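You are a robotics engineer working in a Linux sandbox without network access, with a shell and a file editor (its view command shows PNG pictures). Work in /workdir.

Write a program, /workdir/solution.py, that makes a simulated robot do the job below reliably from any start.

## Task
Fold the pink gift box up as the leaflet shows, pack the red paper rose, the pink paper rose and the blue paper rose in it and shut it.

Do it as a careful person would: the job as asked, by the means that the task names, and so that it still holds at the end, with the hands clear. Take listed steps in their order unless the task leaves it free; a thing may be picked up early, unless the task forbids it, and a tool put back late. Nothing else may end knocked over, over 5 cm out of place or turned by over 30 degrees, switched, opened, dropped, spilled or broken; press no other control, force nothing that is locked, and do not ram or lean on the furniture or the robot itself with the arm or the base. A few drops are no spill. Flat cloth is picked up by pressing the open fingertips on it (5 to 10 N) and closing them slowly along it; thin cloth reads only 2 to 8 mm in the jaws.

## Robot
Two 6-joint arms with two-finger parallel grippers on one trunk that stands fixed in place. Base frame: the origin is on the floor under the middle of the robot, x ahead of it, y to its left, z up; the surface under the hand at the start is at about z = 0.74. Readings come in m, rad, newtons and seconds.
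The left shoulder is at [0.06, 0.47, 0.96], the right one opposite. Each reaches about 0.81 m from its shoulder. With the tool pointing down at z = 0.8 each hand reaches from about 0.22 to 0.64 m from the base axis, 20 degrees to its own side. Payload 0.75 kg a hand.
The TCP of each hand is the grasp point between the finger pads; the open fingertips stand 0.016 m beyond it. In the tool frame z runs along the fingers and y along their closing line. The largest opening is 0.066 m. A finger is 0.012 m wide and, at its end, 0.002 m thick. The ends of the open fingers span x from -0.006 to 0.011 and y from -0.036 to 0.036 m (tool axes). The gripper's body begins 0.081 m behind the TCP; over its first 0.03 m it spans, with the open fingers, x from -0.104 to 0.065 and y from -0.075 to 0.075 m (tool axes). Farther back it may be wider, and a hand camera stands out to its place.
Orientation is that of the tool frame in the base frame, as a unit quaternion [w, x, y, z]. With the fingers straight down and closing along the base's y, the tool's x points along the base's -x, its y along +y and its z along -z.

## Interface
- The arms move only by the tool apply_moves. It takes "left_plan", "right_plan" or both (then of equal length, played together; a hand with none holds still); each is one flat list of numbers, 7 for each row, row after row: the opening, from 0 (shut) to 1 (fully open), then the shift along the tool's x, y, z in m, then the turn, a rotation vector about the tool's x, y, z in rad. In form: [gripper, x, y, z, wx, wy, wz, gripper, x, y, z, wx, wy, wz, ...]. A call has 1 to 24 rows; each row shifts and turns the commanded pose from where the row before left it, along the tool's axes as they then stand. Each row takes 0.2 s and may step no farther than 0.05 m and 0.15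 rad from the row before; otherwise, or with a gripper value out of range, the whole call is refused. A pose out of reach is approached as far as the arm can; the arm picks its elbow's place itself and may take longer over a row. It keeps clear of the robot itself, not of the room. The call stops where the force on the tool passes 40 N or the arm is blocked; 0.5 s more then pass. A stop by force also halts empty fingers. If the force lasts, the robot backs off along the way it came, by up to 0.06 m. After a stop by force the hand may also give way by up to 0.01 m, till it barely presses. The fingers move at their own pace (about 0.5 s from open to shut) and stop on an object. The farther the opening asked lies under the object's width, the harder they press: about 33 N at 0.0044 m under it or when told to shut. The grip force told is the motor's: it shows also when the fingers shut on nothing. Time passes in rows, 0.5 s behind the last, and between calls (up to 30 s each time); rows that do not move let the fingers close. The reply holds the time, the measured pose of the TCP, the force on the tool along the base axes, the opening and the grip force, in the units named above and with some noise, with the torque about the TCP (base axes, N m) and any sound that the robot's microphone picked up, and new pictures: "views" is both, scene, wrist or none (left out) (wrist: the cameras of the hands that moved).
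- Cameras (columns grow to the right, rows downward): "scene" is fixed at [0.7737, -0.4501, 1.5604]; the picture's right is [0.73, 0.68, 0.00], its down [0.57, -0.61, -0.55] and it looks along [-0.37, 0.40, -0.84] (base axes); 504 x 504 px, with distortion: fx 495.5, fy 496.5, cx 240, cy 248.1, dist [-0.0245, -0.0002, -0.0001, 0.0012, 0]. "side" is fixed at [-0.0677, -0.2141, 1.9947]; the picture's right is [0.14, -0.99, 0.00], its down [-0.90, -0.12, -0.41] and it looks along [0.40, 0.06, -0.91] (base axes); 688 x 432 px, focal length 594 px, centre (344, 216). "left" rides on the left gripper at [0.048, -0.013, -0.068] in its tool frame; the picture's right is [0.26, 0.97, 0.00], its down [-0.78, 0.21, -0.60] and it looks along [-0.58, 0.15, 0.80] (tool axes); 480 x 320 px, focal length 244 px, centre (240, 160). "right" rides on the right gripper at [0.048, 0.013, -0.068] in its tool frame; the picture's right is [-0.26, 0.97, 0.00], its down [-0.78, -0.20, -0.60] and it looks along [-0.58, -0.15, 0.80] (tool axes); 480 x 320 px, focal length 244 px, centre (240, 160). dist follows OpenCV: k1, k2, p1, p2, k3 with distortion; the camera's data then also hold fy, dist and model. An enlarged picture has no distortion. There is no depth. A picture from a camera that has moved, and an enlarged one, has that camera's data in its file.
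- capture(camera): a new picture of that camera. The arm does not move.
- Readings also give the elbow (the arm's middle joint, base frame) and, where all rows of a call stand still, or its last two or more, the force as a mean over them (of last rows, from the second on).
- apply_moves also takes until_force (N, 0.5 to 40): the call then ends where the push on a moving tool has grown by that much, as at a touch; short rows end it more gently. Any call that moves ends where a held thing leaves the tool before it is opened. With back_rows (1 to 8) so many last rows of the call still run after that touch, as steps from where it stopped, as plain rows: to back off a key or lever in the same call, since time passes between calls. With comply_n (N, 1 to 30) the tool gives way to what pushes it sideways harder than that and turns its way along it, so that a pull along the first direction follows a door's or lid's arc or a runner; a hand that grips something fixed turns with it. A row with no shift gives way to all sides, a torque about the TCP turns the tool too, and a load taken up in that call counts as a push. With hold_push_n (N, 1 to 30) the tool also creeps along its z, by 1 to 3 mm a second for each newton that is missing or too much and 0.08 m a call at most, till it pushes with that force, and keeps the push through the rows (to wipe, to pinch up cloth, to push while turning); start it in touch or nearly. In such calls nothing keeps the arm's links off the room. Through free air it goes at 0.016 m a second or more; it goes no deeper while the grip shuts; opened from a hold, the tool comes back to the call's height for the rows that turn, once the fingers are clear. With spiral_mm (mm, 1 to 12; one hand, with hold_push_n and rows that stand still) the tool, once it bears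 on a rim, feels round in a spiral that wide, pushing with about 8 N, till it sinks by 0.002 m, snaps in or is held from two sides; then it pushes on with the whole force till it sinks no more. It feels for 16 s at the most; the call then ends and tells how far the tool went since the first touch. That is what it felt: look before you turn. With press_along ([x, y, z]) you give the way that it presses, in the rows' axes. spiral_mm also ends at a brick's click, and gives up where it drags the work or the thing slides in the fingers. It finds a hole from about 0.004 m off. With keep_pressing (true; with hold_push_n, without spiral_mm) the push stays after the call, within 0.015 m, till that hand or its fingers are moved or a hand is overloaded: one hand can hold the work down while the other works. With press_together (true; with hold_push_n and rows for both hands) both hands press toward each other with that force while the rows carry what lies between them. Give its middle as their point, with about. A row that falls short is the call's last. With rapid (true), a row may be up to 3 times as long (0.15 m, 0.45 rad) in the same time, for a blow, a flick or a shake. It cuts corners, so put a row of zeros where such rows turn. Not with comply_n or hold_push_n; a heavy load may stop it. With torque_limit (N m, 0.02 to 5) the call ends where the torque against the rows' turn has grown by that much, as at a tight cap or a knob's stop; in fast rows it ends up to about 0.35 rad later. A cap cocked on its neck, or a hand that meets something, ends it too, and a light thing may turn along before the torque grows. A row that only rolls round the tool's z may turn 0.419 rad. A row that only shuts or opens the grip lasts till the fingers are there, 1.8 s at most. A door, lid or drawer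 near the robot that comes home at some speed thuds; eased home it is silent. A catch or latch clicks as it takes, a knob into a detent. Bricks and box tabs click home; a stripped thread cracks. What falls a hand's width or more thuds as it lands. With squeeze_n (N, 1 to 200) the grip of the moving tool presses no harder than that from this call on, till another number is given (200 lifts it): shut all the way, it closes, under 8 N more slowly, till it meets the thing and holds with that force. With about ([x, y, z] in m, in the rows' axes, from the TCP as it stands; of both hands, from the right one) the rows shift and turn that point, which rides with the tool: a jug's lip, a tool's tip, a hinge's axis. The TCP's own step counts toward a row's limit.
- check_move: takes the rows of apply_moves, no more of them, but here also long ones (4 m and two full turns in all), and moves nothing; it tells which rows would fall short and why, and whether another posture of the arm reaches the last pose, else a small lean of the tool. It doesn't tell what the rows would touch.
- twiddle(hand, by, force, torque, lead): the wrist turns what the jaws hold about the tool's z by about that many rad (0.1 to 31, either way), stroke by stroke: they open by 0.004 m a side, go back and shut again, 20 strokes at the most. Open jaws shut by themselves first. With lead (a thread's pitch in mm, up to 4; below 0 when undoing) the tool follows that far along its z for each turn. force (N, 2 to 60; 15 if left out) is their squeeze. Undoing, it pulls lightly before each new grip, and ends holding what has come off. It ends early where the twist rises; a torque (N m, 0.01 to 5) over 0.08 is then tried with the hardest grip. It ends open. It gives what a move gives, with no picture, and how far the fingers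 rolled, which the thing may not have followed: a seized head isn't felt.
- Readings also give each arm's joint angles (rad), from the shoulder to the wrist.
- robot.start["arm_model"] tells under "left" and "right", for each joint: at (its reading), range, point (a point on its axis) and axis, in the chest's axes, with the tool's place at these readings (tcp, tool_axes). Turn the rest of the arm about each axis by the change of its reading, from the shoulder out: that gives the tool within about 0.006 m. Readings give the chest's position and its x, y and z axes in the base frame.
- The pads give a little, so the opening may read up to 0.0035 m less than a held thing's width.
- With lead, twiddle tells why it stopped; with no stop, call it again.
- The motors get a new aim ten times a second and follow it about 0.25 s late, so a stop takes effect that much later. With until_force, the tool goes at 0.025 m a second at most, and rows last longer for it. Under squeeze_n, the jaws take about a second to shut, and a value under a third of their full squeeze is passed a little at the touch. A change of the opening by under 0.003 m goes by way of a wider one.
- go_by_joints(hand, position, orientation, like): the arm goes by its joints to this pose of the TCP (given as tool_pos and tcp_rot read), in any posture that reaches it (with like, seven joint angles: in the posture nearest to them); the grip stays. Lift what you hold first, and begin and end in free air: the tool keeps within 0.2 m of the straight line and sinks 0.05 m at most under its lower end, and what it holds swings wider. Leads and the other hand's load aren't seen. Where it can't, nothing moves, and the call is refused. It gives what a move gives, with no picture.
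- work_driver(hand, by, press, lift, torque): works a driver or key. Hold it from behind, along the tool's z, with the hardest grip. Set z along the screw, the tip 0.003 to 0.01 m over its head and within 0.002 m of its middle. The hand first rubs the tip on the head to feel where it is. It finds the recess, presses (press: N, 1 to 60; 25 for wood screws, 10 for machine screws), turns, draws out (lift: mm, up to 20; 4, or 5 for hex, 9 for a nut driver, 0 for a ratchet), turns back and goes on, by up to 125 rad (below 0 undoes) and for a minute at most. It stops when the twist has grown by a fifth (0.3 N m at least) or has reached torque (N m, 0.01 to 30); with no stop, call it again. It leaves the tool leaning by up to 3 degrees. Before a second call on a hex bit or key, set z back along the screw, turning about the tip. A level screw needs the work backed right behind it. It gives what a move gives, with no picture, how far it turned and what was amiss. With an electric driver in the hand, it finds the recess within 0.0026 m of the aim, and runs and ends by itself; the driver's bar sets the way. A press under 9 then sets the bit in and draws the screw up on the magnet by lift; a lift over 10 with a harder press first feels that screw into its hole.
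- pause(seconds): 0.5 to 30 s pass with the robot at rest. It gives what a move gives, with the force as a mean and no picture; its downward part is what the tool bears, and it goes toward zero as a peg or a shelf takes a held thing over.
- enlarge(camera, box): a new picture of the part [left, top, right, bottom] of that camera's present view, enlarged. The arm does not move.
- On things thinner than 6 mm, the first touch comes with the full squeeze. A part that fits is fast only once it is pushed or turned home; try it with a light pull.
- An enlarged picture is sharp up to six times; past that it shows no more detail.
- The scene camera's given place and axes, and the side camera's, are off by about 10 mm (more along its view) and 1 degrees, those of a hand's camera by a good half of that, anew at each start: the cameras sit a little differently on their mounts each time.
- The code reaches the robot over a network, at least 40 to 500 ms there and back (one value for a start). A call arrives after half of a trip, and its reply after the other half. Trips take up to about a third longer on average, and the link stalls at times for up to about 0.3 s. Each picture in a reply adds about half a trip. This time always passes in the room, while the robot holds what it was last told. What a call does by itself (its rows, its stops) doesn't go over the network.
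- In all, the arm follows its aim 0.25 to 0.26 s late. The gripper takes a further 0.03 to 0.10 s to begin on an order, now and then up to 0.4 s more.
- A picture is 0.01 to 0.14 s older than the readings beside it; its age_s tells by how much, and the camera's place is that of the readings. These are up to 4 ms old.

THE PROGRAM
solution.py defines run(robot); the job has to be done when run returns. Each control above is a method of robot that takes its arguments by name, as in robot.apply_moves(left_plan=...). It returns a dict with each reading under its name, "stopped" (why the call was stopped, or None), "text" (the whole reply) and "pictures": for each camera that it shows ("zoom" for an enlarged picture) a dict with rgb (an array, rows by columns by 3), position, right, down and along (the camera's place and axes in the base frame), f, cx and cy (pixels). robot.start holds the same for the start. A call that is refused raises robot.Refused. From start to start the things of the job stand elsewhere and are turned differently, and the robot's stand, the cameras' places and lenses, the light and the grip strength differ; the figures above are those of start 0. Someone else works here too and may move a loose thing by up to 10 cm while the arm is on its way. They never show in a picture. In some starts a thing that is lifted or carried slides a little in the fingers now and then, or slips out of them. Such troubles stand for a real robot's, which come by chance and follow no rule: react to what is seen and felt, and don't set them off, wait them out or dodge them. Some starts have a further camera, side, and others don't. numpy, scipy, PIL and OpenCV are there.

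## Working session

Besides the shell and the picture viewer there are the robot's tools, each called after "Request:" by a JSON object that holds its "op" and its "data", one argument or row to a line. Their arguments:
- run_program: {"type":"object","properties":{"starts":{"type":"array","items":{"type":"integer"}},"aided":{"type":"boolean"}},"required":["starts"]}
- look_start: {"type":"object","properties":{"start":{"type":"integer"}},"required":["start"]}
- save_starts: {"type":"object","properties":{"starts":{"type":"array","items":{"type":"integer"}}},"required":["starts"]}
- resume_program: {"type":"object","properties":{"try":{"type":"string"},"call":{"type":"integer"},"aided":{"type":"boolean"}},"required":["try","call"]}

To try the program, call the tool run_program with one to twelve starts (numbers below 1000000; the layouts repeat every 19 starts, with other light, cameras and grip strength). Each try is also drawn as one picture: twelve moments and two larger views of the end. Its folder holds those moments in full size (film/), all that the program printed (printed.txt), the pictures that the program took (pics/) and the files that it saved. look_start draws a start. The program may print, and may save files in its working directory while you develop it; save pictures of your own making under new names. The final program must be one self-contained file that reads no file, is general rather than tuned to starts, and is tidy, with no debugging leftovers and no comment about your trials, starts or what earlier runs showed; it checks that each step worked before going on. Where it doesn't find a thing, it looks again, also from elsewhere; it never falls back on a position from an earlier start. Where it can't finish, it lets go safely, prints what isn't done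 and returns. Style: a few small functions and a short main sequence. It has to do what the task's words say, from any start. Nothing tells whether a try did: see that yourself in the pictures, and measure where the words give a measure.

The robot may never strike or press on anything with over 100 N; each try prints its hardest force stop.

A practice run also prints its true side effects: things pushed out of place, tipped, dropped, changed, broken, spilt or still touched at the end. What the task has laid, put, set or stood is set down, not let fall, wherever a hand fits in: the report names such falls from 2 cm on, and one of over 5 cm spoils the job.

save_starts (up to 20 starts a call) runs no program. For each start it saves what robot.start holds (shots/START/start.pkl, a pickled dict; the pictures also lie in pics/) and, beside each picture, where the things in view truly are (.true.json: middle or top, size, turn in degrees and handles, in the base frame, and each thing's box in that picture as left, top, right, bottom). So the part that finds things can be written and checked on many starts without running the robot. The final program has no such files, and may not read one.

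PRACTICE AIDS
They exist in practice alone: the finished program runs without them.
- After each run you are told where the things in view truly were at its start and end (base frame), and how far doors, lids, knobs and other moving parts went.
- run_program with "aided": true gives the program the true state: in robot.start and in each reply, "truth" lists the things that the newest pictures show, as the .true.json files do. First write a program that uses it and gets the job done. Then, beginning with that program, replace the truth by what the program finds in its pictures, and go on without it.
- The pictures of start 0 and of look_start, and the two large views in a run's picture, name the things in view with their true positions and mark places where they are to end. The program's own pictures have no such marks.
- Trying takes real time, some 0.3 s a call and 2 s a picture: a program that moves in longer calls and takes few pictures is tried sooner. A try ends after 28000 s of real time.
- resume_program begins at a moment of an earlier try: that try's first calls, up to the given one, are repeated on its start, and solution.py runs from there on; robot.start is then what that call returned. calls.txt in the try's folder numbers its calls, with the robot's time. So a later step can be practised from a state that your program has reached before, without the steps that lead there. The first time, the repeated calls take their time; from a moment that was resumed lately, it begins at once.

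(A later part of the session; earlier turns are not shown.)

```bash
cd /workdir; ls; ls dev; cat mk.sh; cat dev/core.py
```

```text
dev
dry.py
geom.py
mk.sh
pics
rect.py
runs
shots
show.sh
solution.py
start0
tile.py
tmp
PARTS
cal1.py
cal2.py
core.py
dbg.py
e1.py
e10.py
e2.py
e3.py
e4.py
e5.py
e6.py
e7.py
e8.py
e9.py
fing.py
flat.py
fold.py
kin0.py
lib.py
ortho.py
t1.py
t2.py
vis0.py
vision.py
#!/bin/bash
# mk.sh experiment [state.pkl | run-number call]
cd /workdir; cat $(cat dev/PARTS) dev/dbg.py dev/$1.py > solution.py
if [ -n "$3" ]; then python3 - <<P
import pickle,glob
f=open(glob.glob('runs/$2_*/snaps.pkl')[0],'rb'); got=None
try:
    while True:
        d=pickle.load(f)
        if d['n']==$3: got=d
except EOFError: pass
assert got; pickle.dump(got,open('tmp/state.pkl','wb'))
P
echo "BLOB='$(base64 -w0 tmp/state.pkl)'" >> solution.py
elif [ -n "$2" ]; then echo "BLOB='$(base64 -w0 $2)'" >> solution.py; fi
python3 -c "import ast;ast.parse(open('solution.py').read())"
"""Folds the pink gift box as its leaflet shows, packs the three paper roses and shuts it."""
from copy import copy

import cv2
import numpy as np
from scipy.ndimage import map_coordinates
from scipy.optimize import least_squares
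from scipy.spatial.transform import Rotation

MM = 0.001
HANDS = ("left", "right")
TABLE_Z = 0.74
FULL_OPENING = 0.066
TIP = np.array([3.2, 0.0, 16.0]) * MM     # middle of the shut fingertips, tool frame
DOWN = np.diag([-1.0, 1.0, -1.0])         # the tool's axes with the fingers straight down


class Failed(Exception):
    """A step could not be done."""


# ---------------------------------------------------------------- geometry

def turn(vector):
    """Rotation matrix of a rotation vector."""
    return cv2.Rodrigues(np.asarray(vector, float))[0]


def turn_vector(matrix):
    return Rotation.from_matrix(matrix).as_rotvec()


def about(axis, degrees):
    """Rotation matrix about x, y or z (0, 1, 2)."""
    return turn(np.eye(3)[axis] * np.radians(degrees))


def frame(rotation=np.eye(3), origin=(0, 0, 0)):
    result = np.eye(4)
    result[:3, :3], result[:3, 3] = rotation, origin
    return result


def twist(six):
    return frame(turn(six[:3]), six[3:])


def pivot(point, vector):
    """Frame that turns about an axis through a point."""
    rotation = turn(vector)
    return frame(rotation, point - rotation @ point)


def inverse(pose):
    return frame(pose[:3, :3].T, -pose[:3, :3].T @ pose[:3, 3])


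def carry(pose, points):
    return np.asarray(points) @ pose[:3, :3].T + pose[:3, 3]


def unit(vectors):
    vectors = np.asarray(vectors, float)
    return vectors / (np.linalg.norm(vectors, axis=-1, keepdims=True) + 1e-12)


def gap(start, end):
    """Shift and turn (base axes) that lead from one pose to another."""
    return np.r_[end[:3, 3] - start[:3, 3], turn_vector(end[:3, :3] @ start[:3, :3].T)]


def camera_frame(picture):
    axes = Rotation.from_matrix(np.c_[picture["right"], picture["down"], picture["along"]])
    return frame(axes.as_matrix(), picture["position"])


def lifted(pose, height):
    return frame(origin=(0, 0, height)) @ pose


def nudged(pose, six):
    return frame(turn(six[3:]) @ pose[:3, :3], pose[:3, 3] + six[:3])


# ---------------------------------------------------------------- arms

STIFFNESS = np.array([50.0, 320, 240, 45, 110, 20])          # of the joints, N m per rad
STICTION = np.array([2.5, 12, 5.5, 3, 5, 3]) * 1e-3          # by how much a moving joint trails, rad
NO_PUSH = np.zeros(6)


class Arm:
    """Kinematics of one arm. Its poses are those of the point between the fingertips."""

    def __init__(self, start, name):
        model = start["arm_model"][name]
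        self.name = name
        self.used = [i for i, (low, high) in enumerate(model["range"]) if high > low]
        chest = np.array(start["chest position"])
        self.points = np.array(model["point"])[self.used] + chest
        self.axes = unit(np.array(model["axis"])[self.used])
        self.zero = np.array(model["at"])[self.used]
        self.limits = np.array(model["range"])[self.used] + [0.06, -0.06]
        axes = Rotation.from_matrix(np.array(model["tool_axes"]).T).as_matrix()
        self.home = frame(axes, model["tcp"] + chest) @ frame(origin=TIP)
        self.errors = np.zeros(18)      # of the joints' zeros, the arm's foot and the camera's mount
        self.read(start)
        self.rest()
        self.aim = frame(DOWN, self.reading[:3, 3])
        self.camera = inverse(self.reading) @ camera_frame(start["pictures"][name])
        self.grip = min(1.0, self.opening / FULL_OPENING)

    def read(self, reply):
        w, x, y, z = reply[self.name + "_tcp_rot"]
        tool = frame(Rotation.from_quat([x, y, z, w]).as_matrix(), reply[self.name + "_tool_pos"])
        self.reading = tool @ frame(origin=TIP)
        self.joints = np.array(reply[self.name + "_joint angles"])[self.used]
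        self.opening, self.squeeze = reply[self.name + "_opening"], reply[self.name + "_gripper_force"]
        self.load = np.r_[reply[self.name + "_force"], reply[self.name + "_wrist_torque"]]

    def rest(self):
        """The commanded pose has become the measured one."""
        self.aim, self.goal, self.push = self.reading, self.pose, NO_PUSH
        self.planned, self.heading, self.trim = self.solve(self.reading, self.joints), np.zeros(6), np.zeros(6)

    def learn(self, miss):
        """Later moves make up for this miss (shift and turn from the goal)."""
        self.trim = self.trim - miss
        self.goal = nudged(self.goal, miss)
        self.planned = self.reach(self.goal, self.planned)[1]

    def correct(self, errors):
        self.errors = errors
        self.goal = self.correction(self.planned) @ self.forward(self.planned)[0]

    def links(self, joints):
        result = [np.eye(4)]
        for point, axis, angle in zip(self.points, self.axes, joints - self.zero):
            result.append(result[-1] @ pivot(point, axis * angle))
        return result

    def correction(self, joints, errors=None):
        """Frame that takes what is read at these joint angles to where it truly is."""
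        errors = self.errors if errors is None else errors
        foot = frame(origin=self.points[1]) @ twist(errors[6:12]) @ frame(origin=-self.points[1])
        return foot @ self.links(joints + errors[:6])[-1] @ inverse(self.links(joints)[-1])

    @property
    def pose(self):
        return self.correction(self.joints) @ self.reading

    def forward(self, joints):
        """The pose at these joint angles, and its slope."""
        links = self.links(joints)
        pose = links[-1] @ self.home
        axes = np.array([link[:3, :3] @ axis for link, axis in zip(links, self.axes)])
        points = np.array([carry(link, point) for link, point in zip(links, self.points)])
        return pose, np.c_[np.cross(axes, pose[:3, 3] - points), axes].T

    def solve(self, pose, joints):
        """Joint angles near the given ones at which the arm reads this pose, or None."""
        for _ in range(40):
            now, slope = self.forward(joints)
            miss = gap(now, pose)
            if np.abs(miss).max() < 1e-4:
                return joints
            step = np.linalg.solve(slope.T @ slope + 1e-5 * np.eye(6), slope.T @ miss)
            joints = np.clip(joints + step / max(1, np.abs(step).max() / 0.3), *self.limits.T)
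        return None

    def reach(self, pose, joints):
        """What the arm reads at a true pose, and its joint angles there."""
        for _ in range(2):
            reading = inverse(self.correction(joints)) @ pose
            joints = self.solve(reading, joints)
            if joints is None:
                raise Failed(f"the {self.name} arm does not reach {np.round(pose[:3, 3], 3)}")
        return reading, joints

    def row(self, pose, grip, push):
        """Plans a row to a true pose, allowing for the joints' friction and for how they give under the push."""
        reading, joints = self.reach(pose, self.planned)
        change = 0.6 if push[2] < -15 else 2
        self.heading = np.clip(self.heading + np.clip((joints - self.planned) / 0.002, -change, change), -1, 1)
        slope = self.forward(joints)[1]
        friction = np.linalg.solve(slope @ slope.T + 1e-6 * np.eye(6), slope @ (STICTION * STIFFNESS * self.heading))
        friction[2] *= np.clip(1 + push[2] / 15, 0, 1)
        aim = nudged(reading, slope @ (slope.T @ (friction + push) / STIFFNESS) + self.trim)
        move = frame(origin=TIP) @ inverse(self.aim) @ aim @ frame(origin=-TIP)
        self.aim, self.goal, self.grip, self.push, self.planned = aim, pose, grip, push, joints
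        return [grip, *move[:3, 3], *turn_vector(move[:3, :3])]


class Rig:
    """Moves the arms along true poses and takes pictures with true camera poses."""

    def __init__(self, robot):
        self.robot = robot
        self.arms = {hand: Arm(robot.start, hand) for hand in HANDS}
        self.reply = robot.start

    def note(self, reply):
        self.reply = reply
        for arm in self.arms.values():
            arm.read(reply)

    def rows(self, paths, step, swing):
        """Cuts paths of (pose, grip, push) into rows, each with the arm's state after it."""
        arms = {hand: copy(self.arms[hand]) for hand in paths}
        rows = {hand: [] for hand in paths}
        for goals in zip(*paths.values()):
            starts = [copy(arm) for arm in arms.values()]
            ways = [gap(start.goal, goal[0]) for start, goal in zip(starts, goals)]
            count = int(max(max(np.linalg.norm(way[:3]) / step, np.linalg.norm(way[3:]) / swing,
                                np.linalg.norm(goal[2][:3] - start.push[:3]) / 8)
                            for start, way, goal in zip(starts, ways, goals)) + 0.95) or 1
            for hand, start, way, (_, grip, push) in zip(paths, starts, ways, goals):
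                for share in np.arange(1, count + 1) / count:
                    row = arms[hand].row(nudged(start.goal, way * share), start.grip + (grip - start.grip) * share,
                                         start.push + (push - start.push) * share)
                    rows[hand].append((row, copy(arms[hand])))
        if any(arm.grip != self.arms[hand].grip for hand, arm in arms.items()):
            for hand, arm in arms.items():      # the fingers are quicker than the arm: they wait a row
                rows[hand].append(([0.0] * 7, arm))
                grips = [self.arms[hand].grip] + [state.grip for _, state in rows[hand]]
                rows[hand] = [([grip, *row[1:]], state) for grip, (row, state) in zip(grips, rows[hand])]
        return rows

    def move(self, paths, step=0.03, swing=0.1, **options):
        rows = self.rows(paths, step, swing)
        for first in range(0, len(next(iter(rows.values()))), 24):
            parts = {hand: rows[hand][first:first + 24] for hand in rows}
            plans = {hand + "_plan": [float(x) for row, _ in part for x in row] for hand, part in parts.items()}
            reply = self.robot.apply_moves(**plans, **options)
            for hand, part in parts.items():
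                vars(self.arms[hand]).update(vars(part[-1][1]))
            self.note(reply)
            if reply["stopped"] or "out of reach" in reply["text"]:
                for hand in parts:
                    self.arms[hand].rest()
                return False
        return True

    def go(self, hand, *poses, grip=None, push=NO_PUSH, **options):
        grip = self.arms[hand].grip if grip is None else grip
        return self.move({hand: [(pose, grip, push) for pose in poses]}, **options)

    def fly(self, hand, *poses, **options):
        """A move through free air, which also tells how far the arm hangs off its goal."""
        arm = self.arms[hand]
        if self.go(hand, *poses, **options):
            arm.learn(gap(arm.goal, arm.pose))

    def hop(self, hand, pose, height=0.075, **options):
        """Up to this height over the table, across, and down to the pose."""
        start = self.arms[hand].goal
        over = [lifted(p, max(0, TABLE_Z + height - p[2, 3])) for p in (start, pose)]
        if np.abs(gap(start, pose)[:2]).max() > 0.02:
            self.fly(hand, *over, **options)
        self.fly(hand, pose, **options)

    def wait(self, seconds):
        self.note(self.robot.pause(seconds=seconds))

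    def look(self, camera):
        if camera in HANDS:
            self.wait(0.6)
        picture = self.robot.capture(camera=camera)["pictures"][camera]
        return View(picture, self.arms.get(camera))
```

```bash
cd /workdir; cat dev/fold.py; cat dev/dbg.py; cat dev/e10.py
```

```text
def hinge_frame(box, point, outward):
    """x outward across the hinge, z up; origin on the table under the hinge"""
    return box @ frame(about(2, outward), np.r_[point, 0] * MM)

def straddle(hinge, spin, back, roll, opening, force=0, lift=0, pinch=0):
    """The inner fingertip stands on the card, back mm behind the hinge; the hand is rolled inward about it."""
    inner = np.array([-back, 0, 2.5 + lift])
    across = about(1, -roll)[:, 0]
    pose = hand_pose(hinge, inner + across * (opening / 2 + 1.4), (-roll, 0), spin)
    down = np.array([0, 0, -force])
    return pose, np.clip((opening - pinch) / 66, 0, 1), np.r_[down, np.cross(carry(hinge, inner * MM) - pose[:3, 3], down)]

def panel_edge(depth, back, angle):
    """The panel's outer corner, seen from the inner fingertip."""
    a = np.radians(angle)
    return np.array([back + depth * np.cos(a) + 1.25 * np.sin(a), depth * np.sin(a) - 1.25 * np.cos(a) - 1.25])

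def carrying_roll(depth, back, start, angle):
    """Roll that keeps the edge, met at the angle start, at the same place on the outer finger."""
    x, z = panel_edge(depth, back, start)
    up = z + x * np.radians(2.3)
    x, z = panel_edge(depth, back, angle)
    return np.degrees(np.arctan2(z, x) - np.arcsin(up / np.hypot(x, z)))

def touching_opening(depth, back, angle, roll):
    """Opening at which the outer finger touches the panel."""
    a, r = np.radians([angle, roll])
    x, z = panel_edge(depth, back, angle)
    by_edge = x * np.cos(r) + z * np.sin(r) - 0.08 * (z * np.cos(r) - x * np.sin(r))
    by_tip = (back * np.sin(a) + 1.25 * (1 + np.cos(a))) / np.sin(a - r) if angle - roll > 80 else 0
    return max(by_edge, by_tip) - 1.4

SEATED = -2.2
def tip_heights(arm, hinge):
    """Heights (mm) of the inner and the outer fingertip."""
    tips = carry(inverse(hinge) @ arm.pose, np.outer([1, -1], [0, arm.opening / 2, 0]))
    return tips[np.argsort(tips[:, 0]), 2] / MM

def fold_pass(rig, hinge, spin, depth, start, top, most_roll, st=lambda t: 0):
    arm, press = rig.arms["right"], 27
    flat = start < 3.5
    back = min(42, 63 - depth * (np.cos(np.radians(start)) - 0.05 * np.sin(np.radians(start))))
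    seated = SEATED if start < 8 else SEATED / 2

    def stance(*numbers, **more):
        return straddle(hinge, spin, back, *numbers, **more)
    rig.hop("right", stance(seated, 66, lift=50)[0], grip=1)
    rig.fly("right", stance(seated, 66, lift=7)[0])
    rig.move({"right": [stance(seated, 66, lift=1), stance(seated, 66, press)]})
    press -= np.clip(arm.load[2] - 27, 0, 8)
    st('press')
    if flat:
        arm.correct(arm.errors - np.eye(18)[11] * np.clip(tip_heights(arm, hinge)[0] - 2.5, -3, 3) * MM)
    opening = touching_opening(depth, back, start, seated)
    for _ in range(4 if start < 32 else 1):
        rig.move({"right": [stance(seated, opening, press, pinch=1.5)] * 2})
        if arm.squeeze > 2.5:
            break
        opening = arm.opening / MM - 1.5
    st('close')
    felt = arm.opening / MM + arm.squeeze / 20
    reach = back + (felt - touching_opening(depth, back, start, seated)) * (start < 32)
    path, roll = [], seated
    if flat:
        inner, outer = tip_heights(arm, hinge)
        roll -= np.clip(outer - inner + 3.3, 0, 2)
        rig.move({"right": [stance(roll, felt, press), stance(roll, felt, press, pinch=4)]})
        st(f'seat {roll:.1f}')
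    elif start < 32:
        path = [stance(roll, felt, press, pinch=np.interp(start, [12, 30], [4, 2.5]))]
    steps = []
    for angle in np.linspace(start, top, int((top - start) / 3) + 2)[1:]:
        if angle - roll < 50:
            roll = carrying_roll(depth, reach, start, angle)
            if roll > most_roll + 2 or flat and angle > 28:
                break
        else:
            roll = min(most_roll, roll + 2.5)
        opening = touching_opening(depth, reach, angle, roll)
        steps.append(stance(roll, opening, press, pinch=np.interp(angle - roll, [15, 25, 35, 50], [4, 3.3, 1.5, 0])))
        last = roll, opening, angle
    rig.move({"right": path + steps[::-2][::-1]})
    st(f'top {np.round(last)} reach {reach:.1f}')
    rig.wait(6 if last[2] > top - 1 else 2)
    rig.move({"right": [stance(last[0], o, 16) for o in np.linspace(last[1], 66, 4)[1:]]
              + [stance(last[0], 66, lift=4), stance(last[0], 66, lift=30), stance(0, 66, lift=50)]})
    st('off')

def pressing(force):
    return np.array([0, 0, -force, 0, 0, 0.0])

def hold(rig, hand, box, point, lean=30, force=20):
    """Presses the box on the table with the shut fingers, leaning toward the hand's own side."""
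    side = 1 if hand == "left" else -1
    def at(height):
        return hand_pose(box, (*point, height), (0, side * lean), side * 90)
    rig.hop(hand, at(50), grip=0)
    rig.fly(hand, at(9))
    rig.move({hand: [(at(3), 0, NO_PUSH), (at(3), 0, pressing(force))]})

def let_go(rig, hand):
    pose = rig.arms[hand].goal
    rig.go(hand, lifted(pose, 0.004), lifted(pose, 0.08))

def fold_ear(rig, hand, box, sx, sy, top, st):
    """sx, sy: the signs of the ear's corner."""
    def at(angle, height=24):
        a = np.radians(angle)
        return hand_pose(box, (sx * (71.5 - 36 * np.sin(a)), sy * (73.3 + 36 * np.cos(a)), height), (0, 0), sx * sy * (angle - 90))
    over = frame(origin=box[:3, 0] * sx * 0.005)
    rig.hop(hand, hand_pose(box, (sx * 60, sy * 110, 75)), grip=0.45)
    rig.fly(hand, over @ at(0, 60))
    rig.fly(hand, over @ at(0))
    rig.go(hand, at(0), grip=0.01); st('pinch')
    rig.go(hand, *[at(a) for a in np.linspace(0, 70, 6)[1:]], swing=0.14); st('half')
    rig.go(hand, *[at(a) for a in np.linspace(70, top, 6)[1:]], swing=0.14); st('top')
    rig.wait(5)
    rig.go(hand, *[at(a) for a in np.linspace(top, 88, 4)[1:]], swing=0.14)
    rig.go(hand, at(88), grip=0.35)
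    rig.go(hand, at(88, 75)); st('off')

def shift_box(rig, box, target, sx, angle, hand="right"):
    """Slides the box by the raised side that stands at this angle."""
    def at(place, lift=0):
        a = np.radians(angle)
        return lifted(hand_pose(place, (sx * (71.5 + 23 * np.cos(a)), -20, 24), (sx * (90 - angle), 0), 90), lift * MM)
    rig.hop(hand, at(box, 40), grip=0.45)
    rig.fly(hand, at(box))
    rig.go(hand, at(box), grip=0)
    rig.go(hand, at(box, 2), at(target, 2), step=0.015, swing=0.05)
    rig.go(hand, at(target), grip=0.45)
    rig.go(hand, at(target, 55))

import pickle, time, os
np.set_printoptions(precision=4,suppress=True,linewidth=200)
LOG=open('log.txt','w')
def log(*a): print(*a,file=LOG,flush=True)
SHORT={'left side':'Ls','right side':'Rs','left front ear':'LF','right front ear':'RF','left back ear':'LB','right back ear':'RB','front wall':'fw','wall top':'wt','inner wall':'iw','back wall':'bw','lid':'lid','left lid wing':'Lw','right lid wing':'Rw','lid flap':'fl'}
class Spy:
    """wraps the robot, keeps the truth"""
    def __init__(s,robot):
        s._r=robot; s.Refused=robot.Refused; s.start=robot.start; s.truth={}; s.n=0; s.fresh=set(); s.eat(robot.start)
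    def eat(s,r):
        for t in r.get('truth',[]):
            k=t['name'].replace('pink gift box','').strip(); s.truth[k]=t; s.fresh.add(k)
        if 'sound' in r or 'click' in r['text'] or 'thud' in r['text']: log('   call',s.n,'SOUND',[l for l in r['text'].split('\n') if 'sound' in l or 'click' in l or 'thud' in l])
        if r['stopped']: log('   call',s.n,'STOPPED',r['stopped'])
        if 'out of reach' in r['text']: log('   call',s.n,[l for l in r['text'].split('\n') if 'out of reach' in l])
        return r
    def __getattr__(s,n):
        def f(**k):
            snap(); r=getattr(s._r,n)(**k); s.n+=1; return s.eat(r)
        return f
    def angles(s):
        o=' '.join(f"{SHORT[k]}={s.truth[k]['now']:.1f}" for k in SHORT if k in s.fresh and abs(s.truth[k]['now'])>0.15)
        if '' in s.fresh: t=s.truth['']; o+=f" box={t['centre']},{t['yaw']},{t['tilt']}"
        s.fresh=set(); return o
    def place(s):
        t=s.truth['']; return np.array([t['centre'][0],t['centre'][1],np.radians((t['yaw']%360)-180)])
def zoom(rig,c,P,half):
    pic=FIXED[c]; d=np.array(P)-pic['position']; z=d@pic['along']
    u,v=pic['cx']+pic['f']*(d@pic['right'])/z,pic['cy']+pic['f']*(d@pic['down'])/z; H,W=pic['shape']; a=half*pic['f']/z; b=a*H/W
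    u=np.clip(u,a,W-a); v=np.clip(v,b,H-b)
    return rig.robot.enlarge(camera=c,box=[int(u-a),int(v-b),int(u+a),int(v+b)])['pictures']['zoom']
FIXED={}
MEM={}; RIG=[]; SNAPS=open('snaps.pkl','wb')
def snap():
    if RIG:
        rig=RIG[0]; pickle.dump(dict(arms={h:a.__dict__ for h,a in rig.arms.items()},FIXED=FIXED,extra=MEM,n=rig.robot.n,truth=rig.robot.truth),SNAPS); SNAPS.flush()
import atexit; atexit.register(snap)
def mark(rig,name): log('MARK',name,'at call',rig.robot.n); snap()
def begin(robot):
    spy=Spy(robot)
    for c in ('scene','side'):
        p=robot.start.get('pictures',{}).get(c)
        if p: FIXED[c]={**{k:v for k,v in p.items() if k!='rgb'},'shape':p['rgb'].shape[:2]}
    RIG.append(Rig(spy)); return RIG[0]
def restore(robot,blob):
    import base64
    d=pickle.loads(base64.b64decode(blob)); rig=Rig.__new__(Rig); rig.robot=Spy(robot); rig.robot.n=d['n']; rig.reply=robot.start; rig.arms={}
    rig.robot.truth={**d.get('truth',{}),**rig.robot.truth}
    for h,a in d['arms'].items(): rig.arms[h]=Arm.__new__(Arm); rig.arms[h].__dict__.update(a)
    FIXED.update(d['FIXED']); MEM.update(d['extra']); RIG.append(rig); return rig,MEM
def state(rig,box,tag,*hands):
    s=''
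    for h in hands:
        a=rig.arms[h]; p=carry(inverse(box),a.pose[:3,3])*1e3; g=gap(a.goal,a.pose); e=np.r_[g[:3]@box[:3,:3]*1e3,g[3:]@box[:3,:3]*57.3]
        s+=f" {h[0]}:{np.round(p,1)} miss{np.round(e,1)} F{np.round(np.array(rig.reply[h+'_force'])@box[:3,:3],0)} op{a.opening*1e3:.1f},{rig.reply[h+'_gripper_force']:.0f}N"
    log(f'[{rig.robot.n}]',tag,s,'|',rig.robot.angles())
def truebox(rig):
    return planar(*(rig.robot.place()+MEM['off']))
def spot(rig,h,box,s):
    return np.round(carry(inverse(box)@rig.arms[h].pose,np.array(s)*MM)*1e3,1)
def run(robot):
    rig,ex=restore(robot,BLOB)
    rig.hop('left',park_pose('left'))
    shift_box(rig,truebox(rig),planar(.36,-.02,0),-1,78); state(rig,truebox(rig),'shift')
    for worker,holder,sy in (('left','right',1),):
        box=truebox(rig)
        hold(rig,holder,box,(0,100 if sy<0 else -140),20); state(rig,box,'hold',holder)
        for sx in (1,-1):
            box=truebox(rig)
            fold_ear(rig,worker,box,sx,sy,148,lambda t: state(rig,box,t,worker))
        let_go(rig,holder); mark(rig,'ears')
    for c in ('side','scene'): zoom(rig,c,box[:3,3],0.16)
```

```bash
cd /workdir; cat dev/vision.py; cat dev/flat.py; cat dry.py; cat show.sh; cat dev/e8.py
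```

```text
# ---------------------------------------------------------------- pictures

class View:
    """A picture with its camera."""

    def __init__(self, picture, arm=None):
        self.picture, self.arm = picture, arm
        self.rgb = picture["rgb"].astype(np.float32)
        self.pose = self.given = camera_frame(picture)
        if arm:
            self.joints, self.opening = arm.joints, arm.opening
            self.place()
        red, green, blue = np.moveaxis(self.rgb, 2, 0)
        self.pinkness = cv2.GaussianBlur(red + blue - 2 * green, (0, 0), 0.7)
        self.brightness = cv2.GaussianBlur(self.rgb.max(axis=2), (0, 0), 0.7)
        dark = cv2.morphologyEx((self.rgb.mean(axis=2) < 75).astype(np.uint8), cv2.MORPH_OPEN, np.ones((7, 7)))
        self.blocked = cv2.dilate(dark, np.ones((9, 9)))

    def place(self, errors=None):
        """Sets the hand camera's true pose from what is known of its arm's errors."""
        errors = self.arm.errors if errors is None else errors
        self.pose = self.arm.correction(self.joints, errors) @ self.given @ twist(errors[12:])
        return self.pose

    def misses(self, points, found, normals, pose=None):
        return ((self.project(points, pose) - found) * normals).sum(axis=1)

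    def project(self, points, pose=None):
        local = carry(inverse(self.pose if pose is None else pose), points)
        flat = local[..., :2] / np.maximum(local[..., 2:], 1e-3)
        lens = self.picture
        if "dist" in lens:
            k1, k2, p1, p2 = lens["dist"][:4]
            x, y = np.clip(flat[..., 0], -1.5, 1.5), np.clip(flat[..., 1], -1.5, 1.5)
            r2 = x * x + y * y
            flat = flat * (1 + k1 * r2 + k2 * r2 * r2)[..., None] + np.stack(
                [2 * p1 * x * y + p2 * (r2 + 2 * x * x), p1 * (r2 + 2 * y * y) + 2 * p2 * x * y], -1)
        return flat * [lens["f"], lens.get("fy", lens["f"])] + [lens["cx"] - 0.5, lens["cy"] - 0.5]

    def normals(self, points, along, inside, pose=None):
        """Pixels of points on edges, and the edges' outward normals in the picture."""
        pixels = self.project(points, pose)
        tangent = unit(self.project(points + along * 1e-4, pose) - pixels)
        normal = np.c_[tangent[:, 1], -tangent[:, 0]]
        side = np.sign(((pixels - self.project(inside, pose)) * normal).sum(axis=1))
        return pixels, normal * side[:, None]


def sample(image, pixels, outside=np.nan, order=1):
    return map_coordinates(image, [pixels[..., 1], pixels[..., 0]], order=order, cval=outside)


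def find_steps(image, pixels, normals, reach, blocked=None):
    """Where the image falls most steeply along each normal, and by how much."""
    offsets = np.arange(-reach - 2, reach + 2.01, 0.5)
    line = pixels[:, None] + normals[:, None] * offsets[None, :, None]
    values = sample(image, line)
    fall = np.nan_to_num(values[:, :-6] - values[:, 6:])
    if blocked is not None:
        fall *= sample(blocked, line[:, 3:-3], 1, 0) == 0
    index, best = np.arange(len(pixels)), fall[:, 1:-1].argmax(axis=1) + 1
    before, peak, after = (fall[index, best + k] for k in (-1, 0, 1))
    fine = 0.5 * np.clip(0.5 * (before - after) / (before - 2 * peak + after - 1e-6), -1, 1)
    return pixels + normals * (offsets[3:-3][best] + fine)[:, None], peak * (np.minimum(before, after) > 0)


# ---------------------------------------------------------------- calibration

def finger_edges(opening):
    """Points on the fingers' outlines, the edges' directions and points inside (tool frame)."""
    points, along, inside = [], [], []
    for sign in (1, -1):
        y = opening / 2 - 0.13 * MM
        top, low, outer = (np.array([x * MM, sign * (y + t * MM), 0.016]) for x, t in ((8.1, 0), (-1.76, 0), (8.1, 1.38)))
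        lines = [(outer, np.array([0.217, sign * 0.391, -1]) * 0.03)]
        if opening > 0.02:
            lines += [(top, low - top), (low, np.array([-0.326, sign * 0.082, -1]) * 0.03)]
        for start, span in lines:
            for share in np.linspace(0.12, 0.88, 8):
                points.append(start + span * share)
                along.append(unit(span))
                inside.append([0.002, sign * (y + 0.004), 0])
    return np.array(points), np.array(along), np.array(inside)


def fit_edges(measure, count, spread, reaches):
    """Fits numbers to picture edges. measure(x, reach) gives a function from x to pixel misses.

    Returns the numbers, the information that the edges hold about them, and the misses."""
    x = np.zeros(count)
    for reach in reaches:
        misses = measure(x, reach)
        fit = least_squares(lambda x: np.r_[misses(x), 0.3 * x / spread], x, loss="cauchy",
                            f_scale=max(0.5, reach / 5), x_scale=spread, max_nfev=12)
        x = fit.x
    slope = fit.jac[:-count]
    return x, slope.T @ slope / 0.5 ** 2, np.abs(fit.fun[:-count])


def whitener(information, play):
    """Weights for a measured pose that also has this much play."""
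    covariance = np.linalg.inv(information + np.eye(len(play))) + np.diag(np.square(play))
    return np.linalg.cholesky(np.linalg.inv(covariance)).T


def measure_mount(views):
    """How the hand camera sits, from the outlines of the fingers, with weights."""
    camera = frame(origin=TIP) @ views[0].arm.camera

    def measure(x, reach):
        seen = []
        for view in views:
            points, along, inside = finger_edges(view.opening)
            pixels, normals = view.normals(points, along, inside, camera @ twist(x))
            found, strength = find_steps(-np.minimum(view.brightness, 170), pixels, normals, reach)
            seen.append((view, *(values[strength > 40] for values in (points, found, normals))))
        return lambda x: np.concatenate([view.misses(*edges, camera @ twist(x)) for view, *edges in seen])
    mount, information, misses = fit_edges(measure, 6, np.repeat([0.006, 0.004], 3), (40, 30, 20, 12, 6, 3, 2))
    if len(misses) < 20 * len(views) or np.median(misses) > 0.5:
        raise Failed("the hand camera does not show the fingers as expected")
    return mount, whitener(information / len(views), np.full(6, 1e-4))

CARD = 2.5 * MM
_half=[(22,166.9),(23.3,169.6),(55,169.6),(56.6,166.9),(66,166.9),(69,120),(74.7,120),(74.7,128.6),(102.7,128.6),(112.6,108.7),(112.6,73.8),(114.7,73.8),(114.7,-73.8),(112.8,-73.8),(112.8,-103.5),(102.6,-123.3),(75,-123.3),(68,-122),(68,-126),(74,-127.2),(84.3,-134.7),(94,-147.2),(102.4,-164.6),(102.4,-242.3),(68.3,-255.5),(67.5,-262.8),(62,-263),(50.5,-296.9)]
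OUTLINE = np.array(_half+[(-x,y) for x,y in _half[::-1]])*MM

def outline_edges():
    points, along = [], []
    for a, b in zip(OUTLINE, np.roll(OUTLINE, -1, 0)):
        length = np.linalg.norm(b - a)
        if length > 0.009:
            count = max(1, int((length - 0.004) / 0.005))
            for share in (np.arange(count) + 0.5) / count:
                points.append([*(a + unit(b - a) * (0.002 + share * (length - 0.004))), CARD])
                along.append([*unit(b - a), 0])
    points, along = np.array(points), np.array(along)
    return points, along, points + np.cross(along, [0, 0, 1]) * 0.002

def planar(x, y, angle):
    return frame(turn([0, 0, angle]), (x, y, TABLE_Z))

def outline_seen(view, box, reach):
    points, along, inside = outline_edges()
    pixels, normals = view.normals(carry(box, points), along @ box[:3, :3].T, carry(box, inside))
    found, strength = find_steps(view.pinkness, pixels, normals, reach, view.blocked)
    good = (strength > 30) & (carry(inverse(view.pose) @ box, points)[:, 2] > 0.02)
    return points[good], found[good], normals[good]

def measure_camera(view, box):
    """The camera's pose in the frame of the flat blank, with weights; None if it does not show it."""
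    start = view.place()

    def measure(x, reach):
        view.pose = start @ twist(x)
        points, found, normals = outline_seen(view, box, reach)
        return lambda x: view.misses(carry(box, points), found, normals, start @ twist(x))
    x, information, misses = fit_edges(measure, 6, np.repeat([0.06, 0.02], 3), (40, 25, 16, 10, 6, 3, 2))
    log('view', len(misses), np.median(misses), x)
    if len(misses) < 50 or np.percentile(misses, 75) > 0.5:
        return None
    return inverse(box) @ start @ twist(x), whitener(information, np.repeat([0.002, 0.0006], 3))

def untwist(pose):
    return np.r_[turn_vector(pose[:3, :3]), pose[:3, 3]]

def calibrate_arms(rig, views, place):
    """Fits both arms' errors and the blank's place (x, y, angle) to hand pictures of the blank."""
    spread = np.tile(np.repeat([0.01, 0.02, 0.06, 0.005, 0.003, 0.005, 0.004], [3, 2, 1, 3, 3, 3, 3]), 2)
    mounts = [measure_mount([view for view in views if view.arm.name == hand]) for hand in HANDS]
    for hand, (mount, _) in zip(HANDS, mounts):
        rig.arms[hand].errors[12:] = mount
    seen = [(view, measure_camera(view, planar(*place))) for view in views]

    def misses(x):
        errors = dict(zip(HANDS, x[:36].reshape(2, 18)))
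        parts = [weights @ untwist(inverse(planar(*x[36:]) @ camera) @ view.place(errors[view.arm.name]))
                 for view, (camera, weights) in (pair for pair in seen if pair[1])]
        parts += [weights @ (errors[hand][12:] - mount) for hand, (mount, weights) in zip(HANDS, mounts)]
        return np.concatenate(parts + [x[:36] / spread])
    fit = least_squares(misses, np.r_[np.zeros(36), place], loss="soft_l1", f_scale=2.5, x_scale=0.01)
    for hand, errors in zip(HANDS, fit.x[:36].reshape(2, 18)):
        rig.arms[hand].correct(errors)
    return fit.x[36:], fit.fun.std(), np.abs(fit.fun).max()


def hand_pose(box, point, lean=(0, 0), spin=0):
    """Fingertip pose at a point (mm, box frame); the wrist leans toward +X and +Y by these degrees."""
    tilt = turn(np.radians([-lean[1], lean[0], 0]))
    return box @ frame(tilt @ about(2, spin) @ DOWN, np.array(point, float) * MM)

def park_pose(hand):
    return frame(DOWN, (0.3, 0.3 if hand == "left" else -0.42, 0.98))

def viewing_pose(arm, box, point, distance, lean, spin):
    """Pose from which the hand camera sees a point (mm, box frame) just above the fingertips."""
    pose = hand_pose(box, point, lean, spin)
    spot = carry(arm.camera, unit([0, -0.3, 1]) * distance * MM)
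    return pose @ frame(origin=-spot)

def calibrate(rig, place):
    box = planar(*place)
    views = []
    rig.move({hand: [(park_pose(hand), 1.0, NO_PUSH)] for hand in HANDS})
    for hand, s in (("left", 1), ("right", -1)):
        own = []
        arm = rig.arms[hand]
        y0 = 30 if hand == "left" else -90
        for point, d, lean, spin in (((0, y0+s*30, 0), 330, (0, s * 20), 0), ((0, y0, 0), 260, (0, s * 20), -s * 90), ((0, y0 + s * 40, 0), 200, (0, s * 35), -s * 60),
                                  ((0, y0, 0), 240, (-10, s * 25), -s * 150), ((0, y0, 0), 220, (10, s * 35), -s * 20), ((0, y0+s*30, 0), 260, (-20, s * 40), s * 50), ((0, y0+s*50, 0), 240, (-10, s*10), s * 20)):
            try:
                rig.go(hand, viewing_pose(arm, box, point, d, lean, spin), grip=1, step=0.03, swing=0.1)
            except Failed as e:
                log(e); continue
            own.append(rig.look(hand))
        views += own
        rig.go(hand, park_pose(hand))
    pickle.dump([(v.picture,v.arm.name,v.joints,v.opening) for v in views],open('views.pkl','wb'))
    out = calibrate_arms(rig, views, place)
    log(out, [rig.arms[h].errors for h in HANDS])
    return out[0]
"""dry.py start : runs solution.py on a purely kinematic stand-in (no contact, no pictures) to catch reach errors."""
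import sys,os,pickle,runpy,json,base64,numpy as np
from scipy.spatial.transform import Rotation
S=sys.argv[1]; start=pickle.load(open(f'/workdir/shots/{S}/start.pkl','rb'))
import glob
truth=[t for f in glob.glob(f'/workdir/shots/{S}/pics/*.true.json') for t in json.load(open(f))['things']]
os.chdir('/workdir/tmp'); G=runpy.run_path('/workdir/solution.py')
class R:
    class Refused(Exception): pass
    def __init__(s):
        s.a={h:G['Arm'](start,h) for h in G['HANDS']}; s.start=dict(start,truth=truth); s.rows=0
        if 'BLOB' in G:
            d=pickle.loads(base64.b64decode(G['BLOB']))
            for h in s.a: s.a[h].aim=d['arms'][h]['aim']; s.a[h].joints=d['arms'][h]['joints']
    def reply(s):
        r=dict(start,truth=truth,stopped=None,text='')
        for h,a in s.a.items():
            t=a.aim@G['frame'](origin=-G['TIP']); x,y,z,w=Rotation.from_matrix(t[:3,:3]).as_quat()
            q=np.zeros(7); q[a.used]=a.joints
            r.update({h+'_tool_pos':t[:3,3],h+'_tcp_rot':[w,x,y,z],h+'_joint angles':q,h+'_opening':a.grip*.066})
        return r
    def apply_moves(s,left_plan=None,right_plan=None,**k):
        for h,p in (('left',left_plan),('right',right_plan)):
            if p is None: continue
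            a=s.a[h]
            for r in np.reshape(p,(-1,7)):
                m=3 if k.get('rapid') else 1
                assert np.linalg.norm(r[1:4])<=.05*m and np.linalg.norm(r[4:])<=.15*m,r
                a.aim=a.aim@G['frame'](origin=-G['TIP'])@G['frame'](G['turn'](r[4:]),r[1:4])@G['frame'](origin=G['TIP']); a.grip=r[0]
                q=a.solve(a.aim,a.joints); assert q is not None,'reach'; a.joints=q
        return s.reply()
    def pause(s,**k): return s.reply()
    def capture(s,camera): return dict(s.reply(),pictures={camera:start['pictures'].get(camera,start['pictures']['scene'])})
    def enlarge(s,**k): return dict(s.reply(),pictures={'zoom':start['pictures']['scene']})
G['run'](R()); print('dry ok')
#!/bin/bash
# show.sh [n last pics] [cols] [scale] [grep pattern]
cd /workdir; R=$(ls -d runs/* | tail -1); echo $R; cat $R/log.txt; grep -A12 Traceback $R/printed.txt
if [ "${1:-0}" != 0 ]; then python3 tile.py tmp/a.png ${2:-4} ${3:-0.75} $(ls $R/pics/*.png | grep -E "${4:-.}" | tail -n $1); fi
def fold1(rig,name,pt,out,sp,L,top,R,good,h='right'):
    arm=rig.arms[h]
    def st(t):
        b=truebox(rig); p=inverse(hinge_frame(b,pt,out))@arm.pose; a,c=sorted([carry(p,[0,s*arm.opening/2,0])[[0,2]]*1e3 for s in (1,-1)],key=lambda x:x[0])
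        g=gap(arm.goal,arm.pose); R_=hinge_frame(b,pt,out)[:3,:3]
        log(f'[{rig.robot.n}]',t,np.round(a,1),np.round(c,1),'miss',np.round(g[:3]@R_*1e3),np.round(g[3:]@R_*57.3,1)[1],'F',np.round(arm.load[:3]@R_),f'op {arm.opening*1e3:.1f} {arm.squeeze:.0f}N',f"a={rig.robot.truth[name]['now']}",rig.robot.truth['']['centre'][:2],rig.robot.truth['']['yaw'])
    for k in range(4):
        a0=max(0,rig.robot.truth[name]['now'])
        if a0>good: break
        fold_pass(rig,hinge_frame(truebox(rig),pt,out),sp,L,a0,top,R,st)
def run(robot):
    rig,ex=restore(robot,BLOB)
    fold1(rig,'left side',(71.5,0),0,90,43.2,148,33,78)
    mark(rig,'far')
    fold1(rig,'right side',(-71.5,0),180,-90,43.2,148,33,78)
    mark(rig,'end')
```

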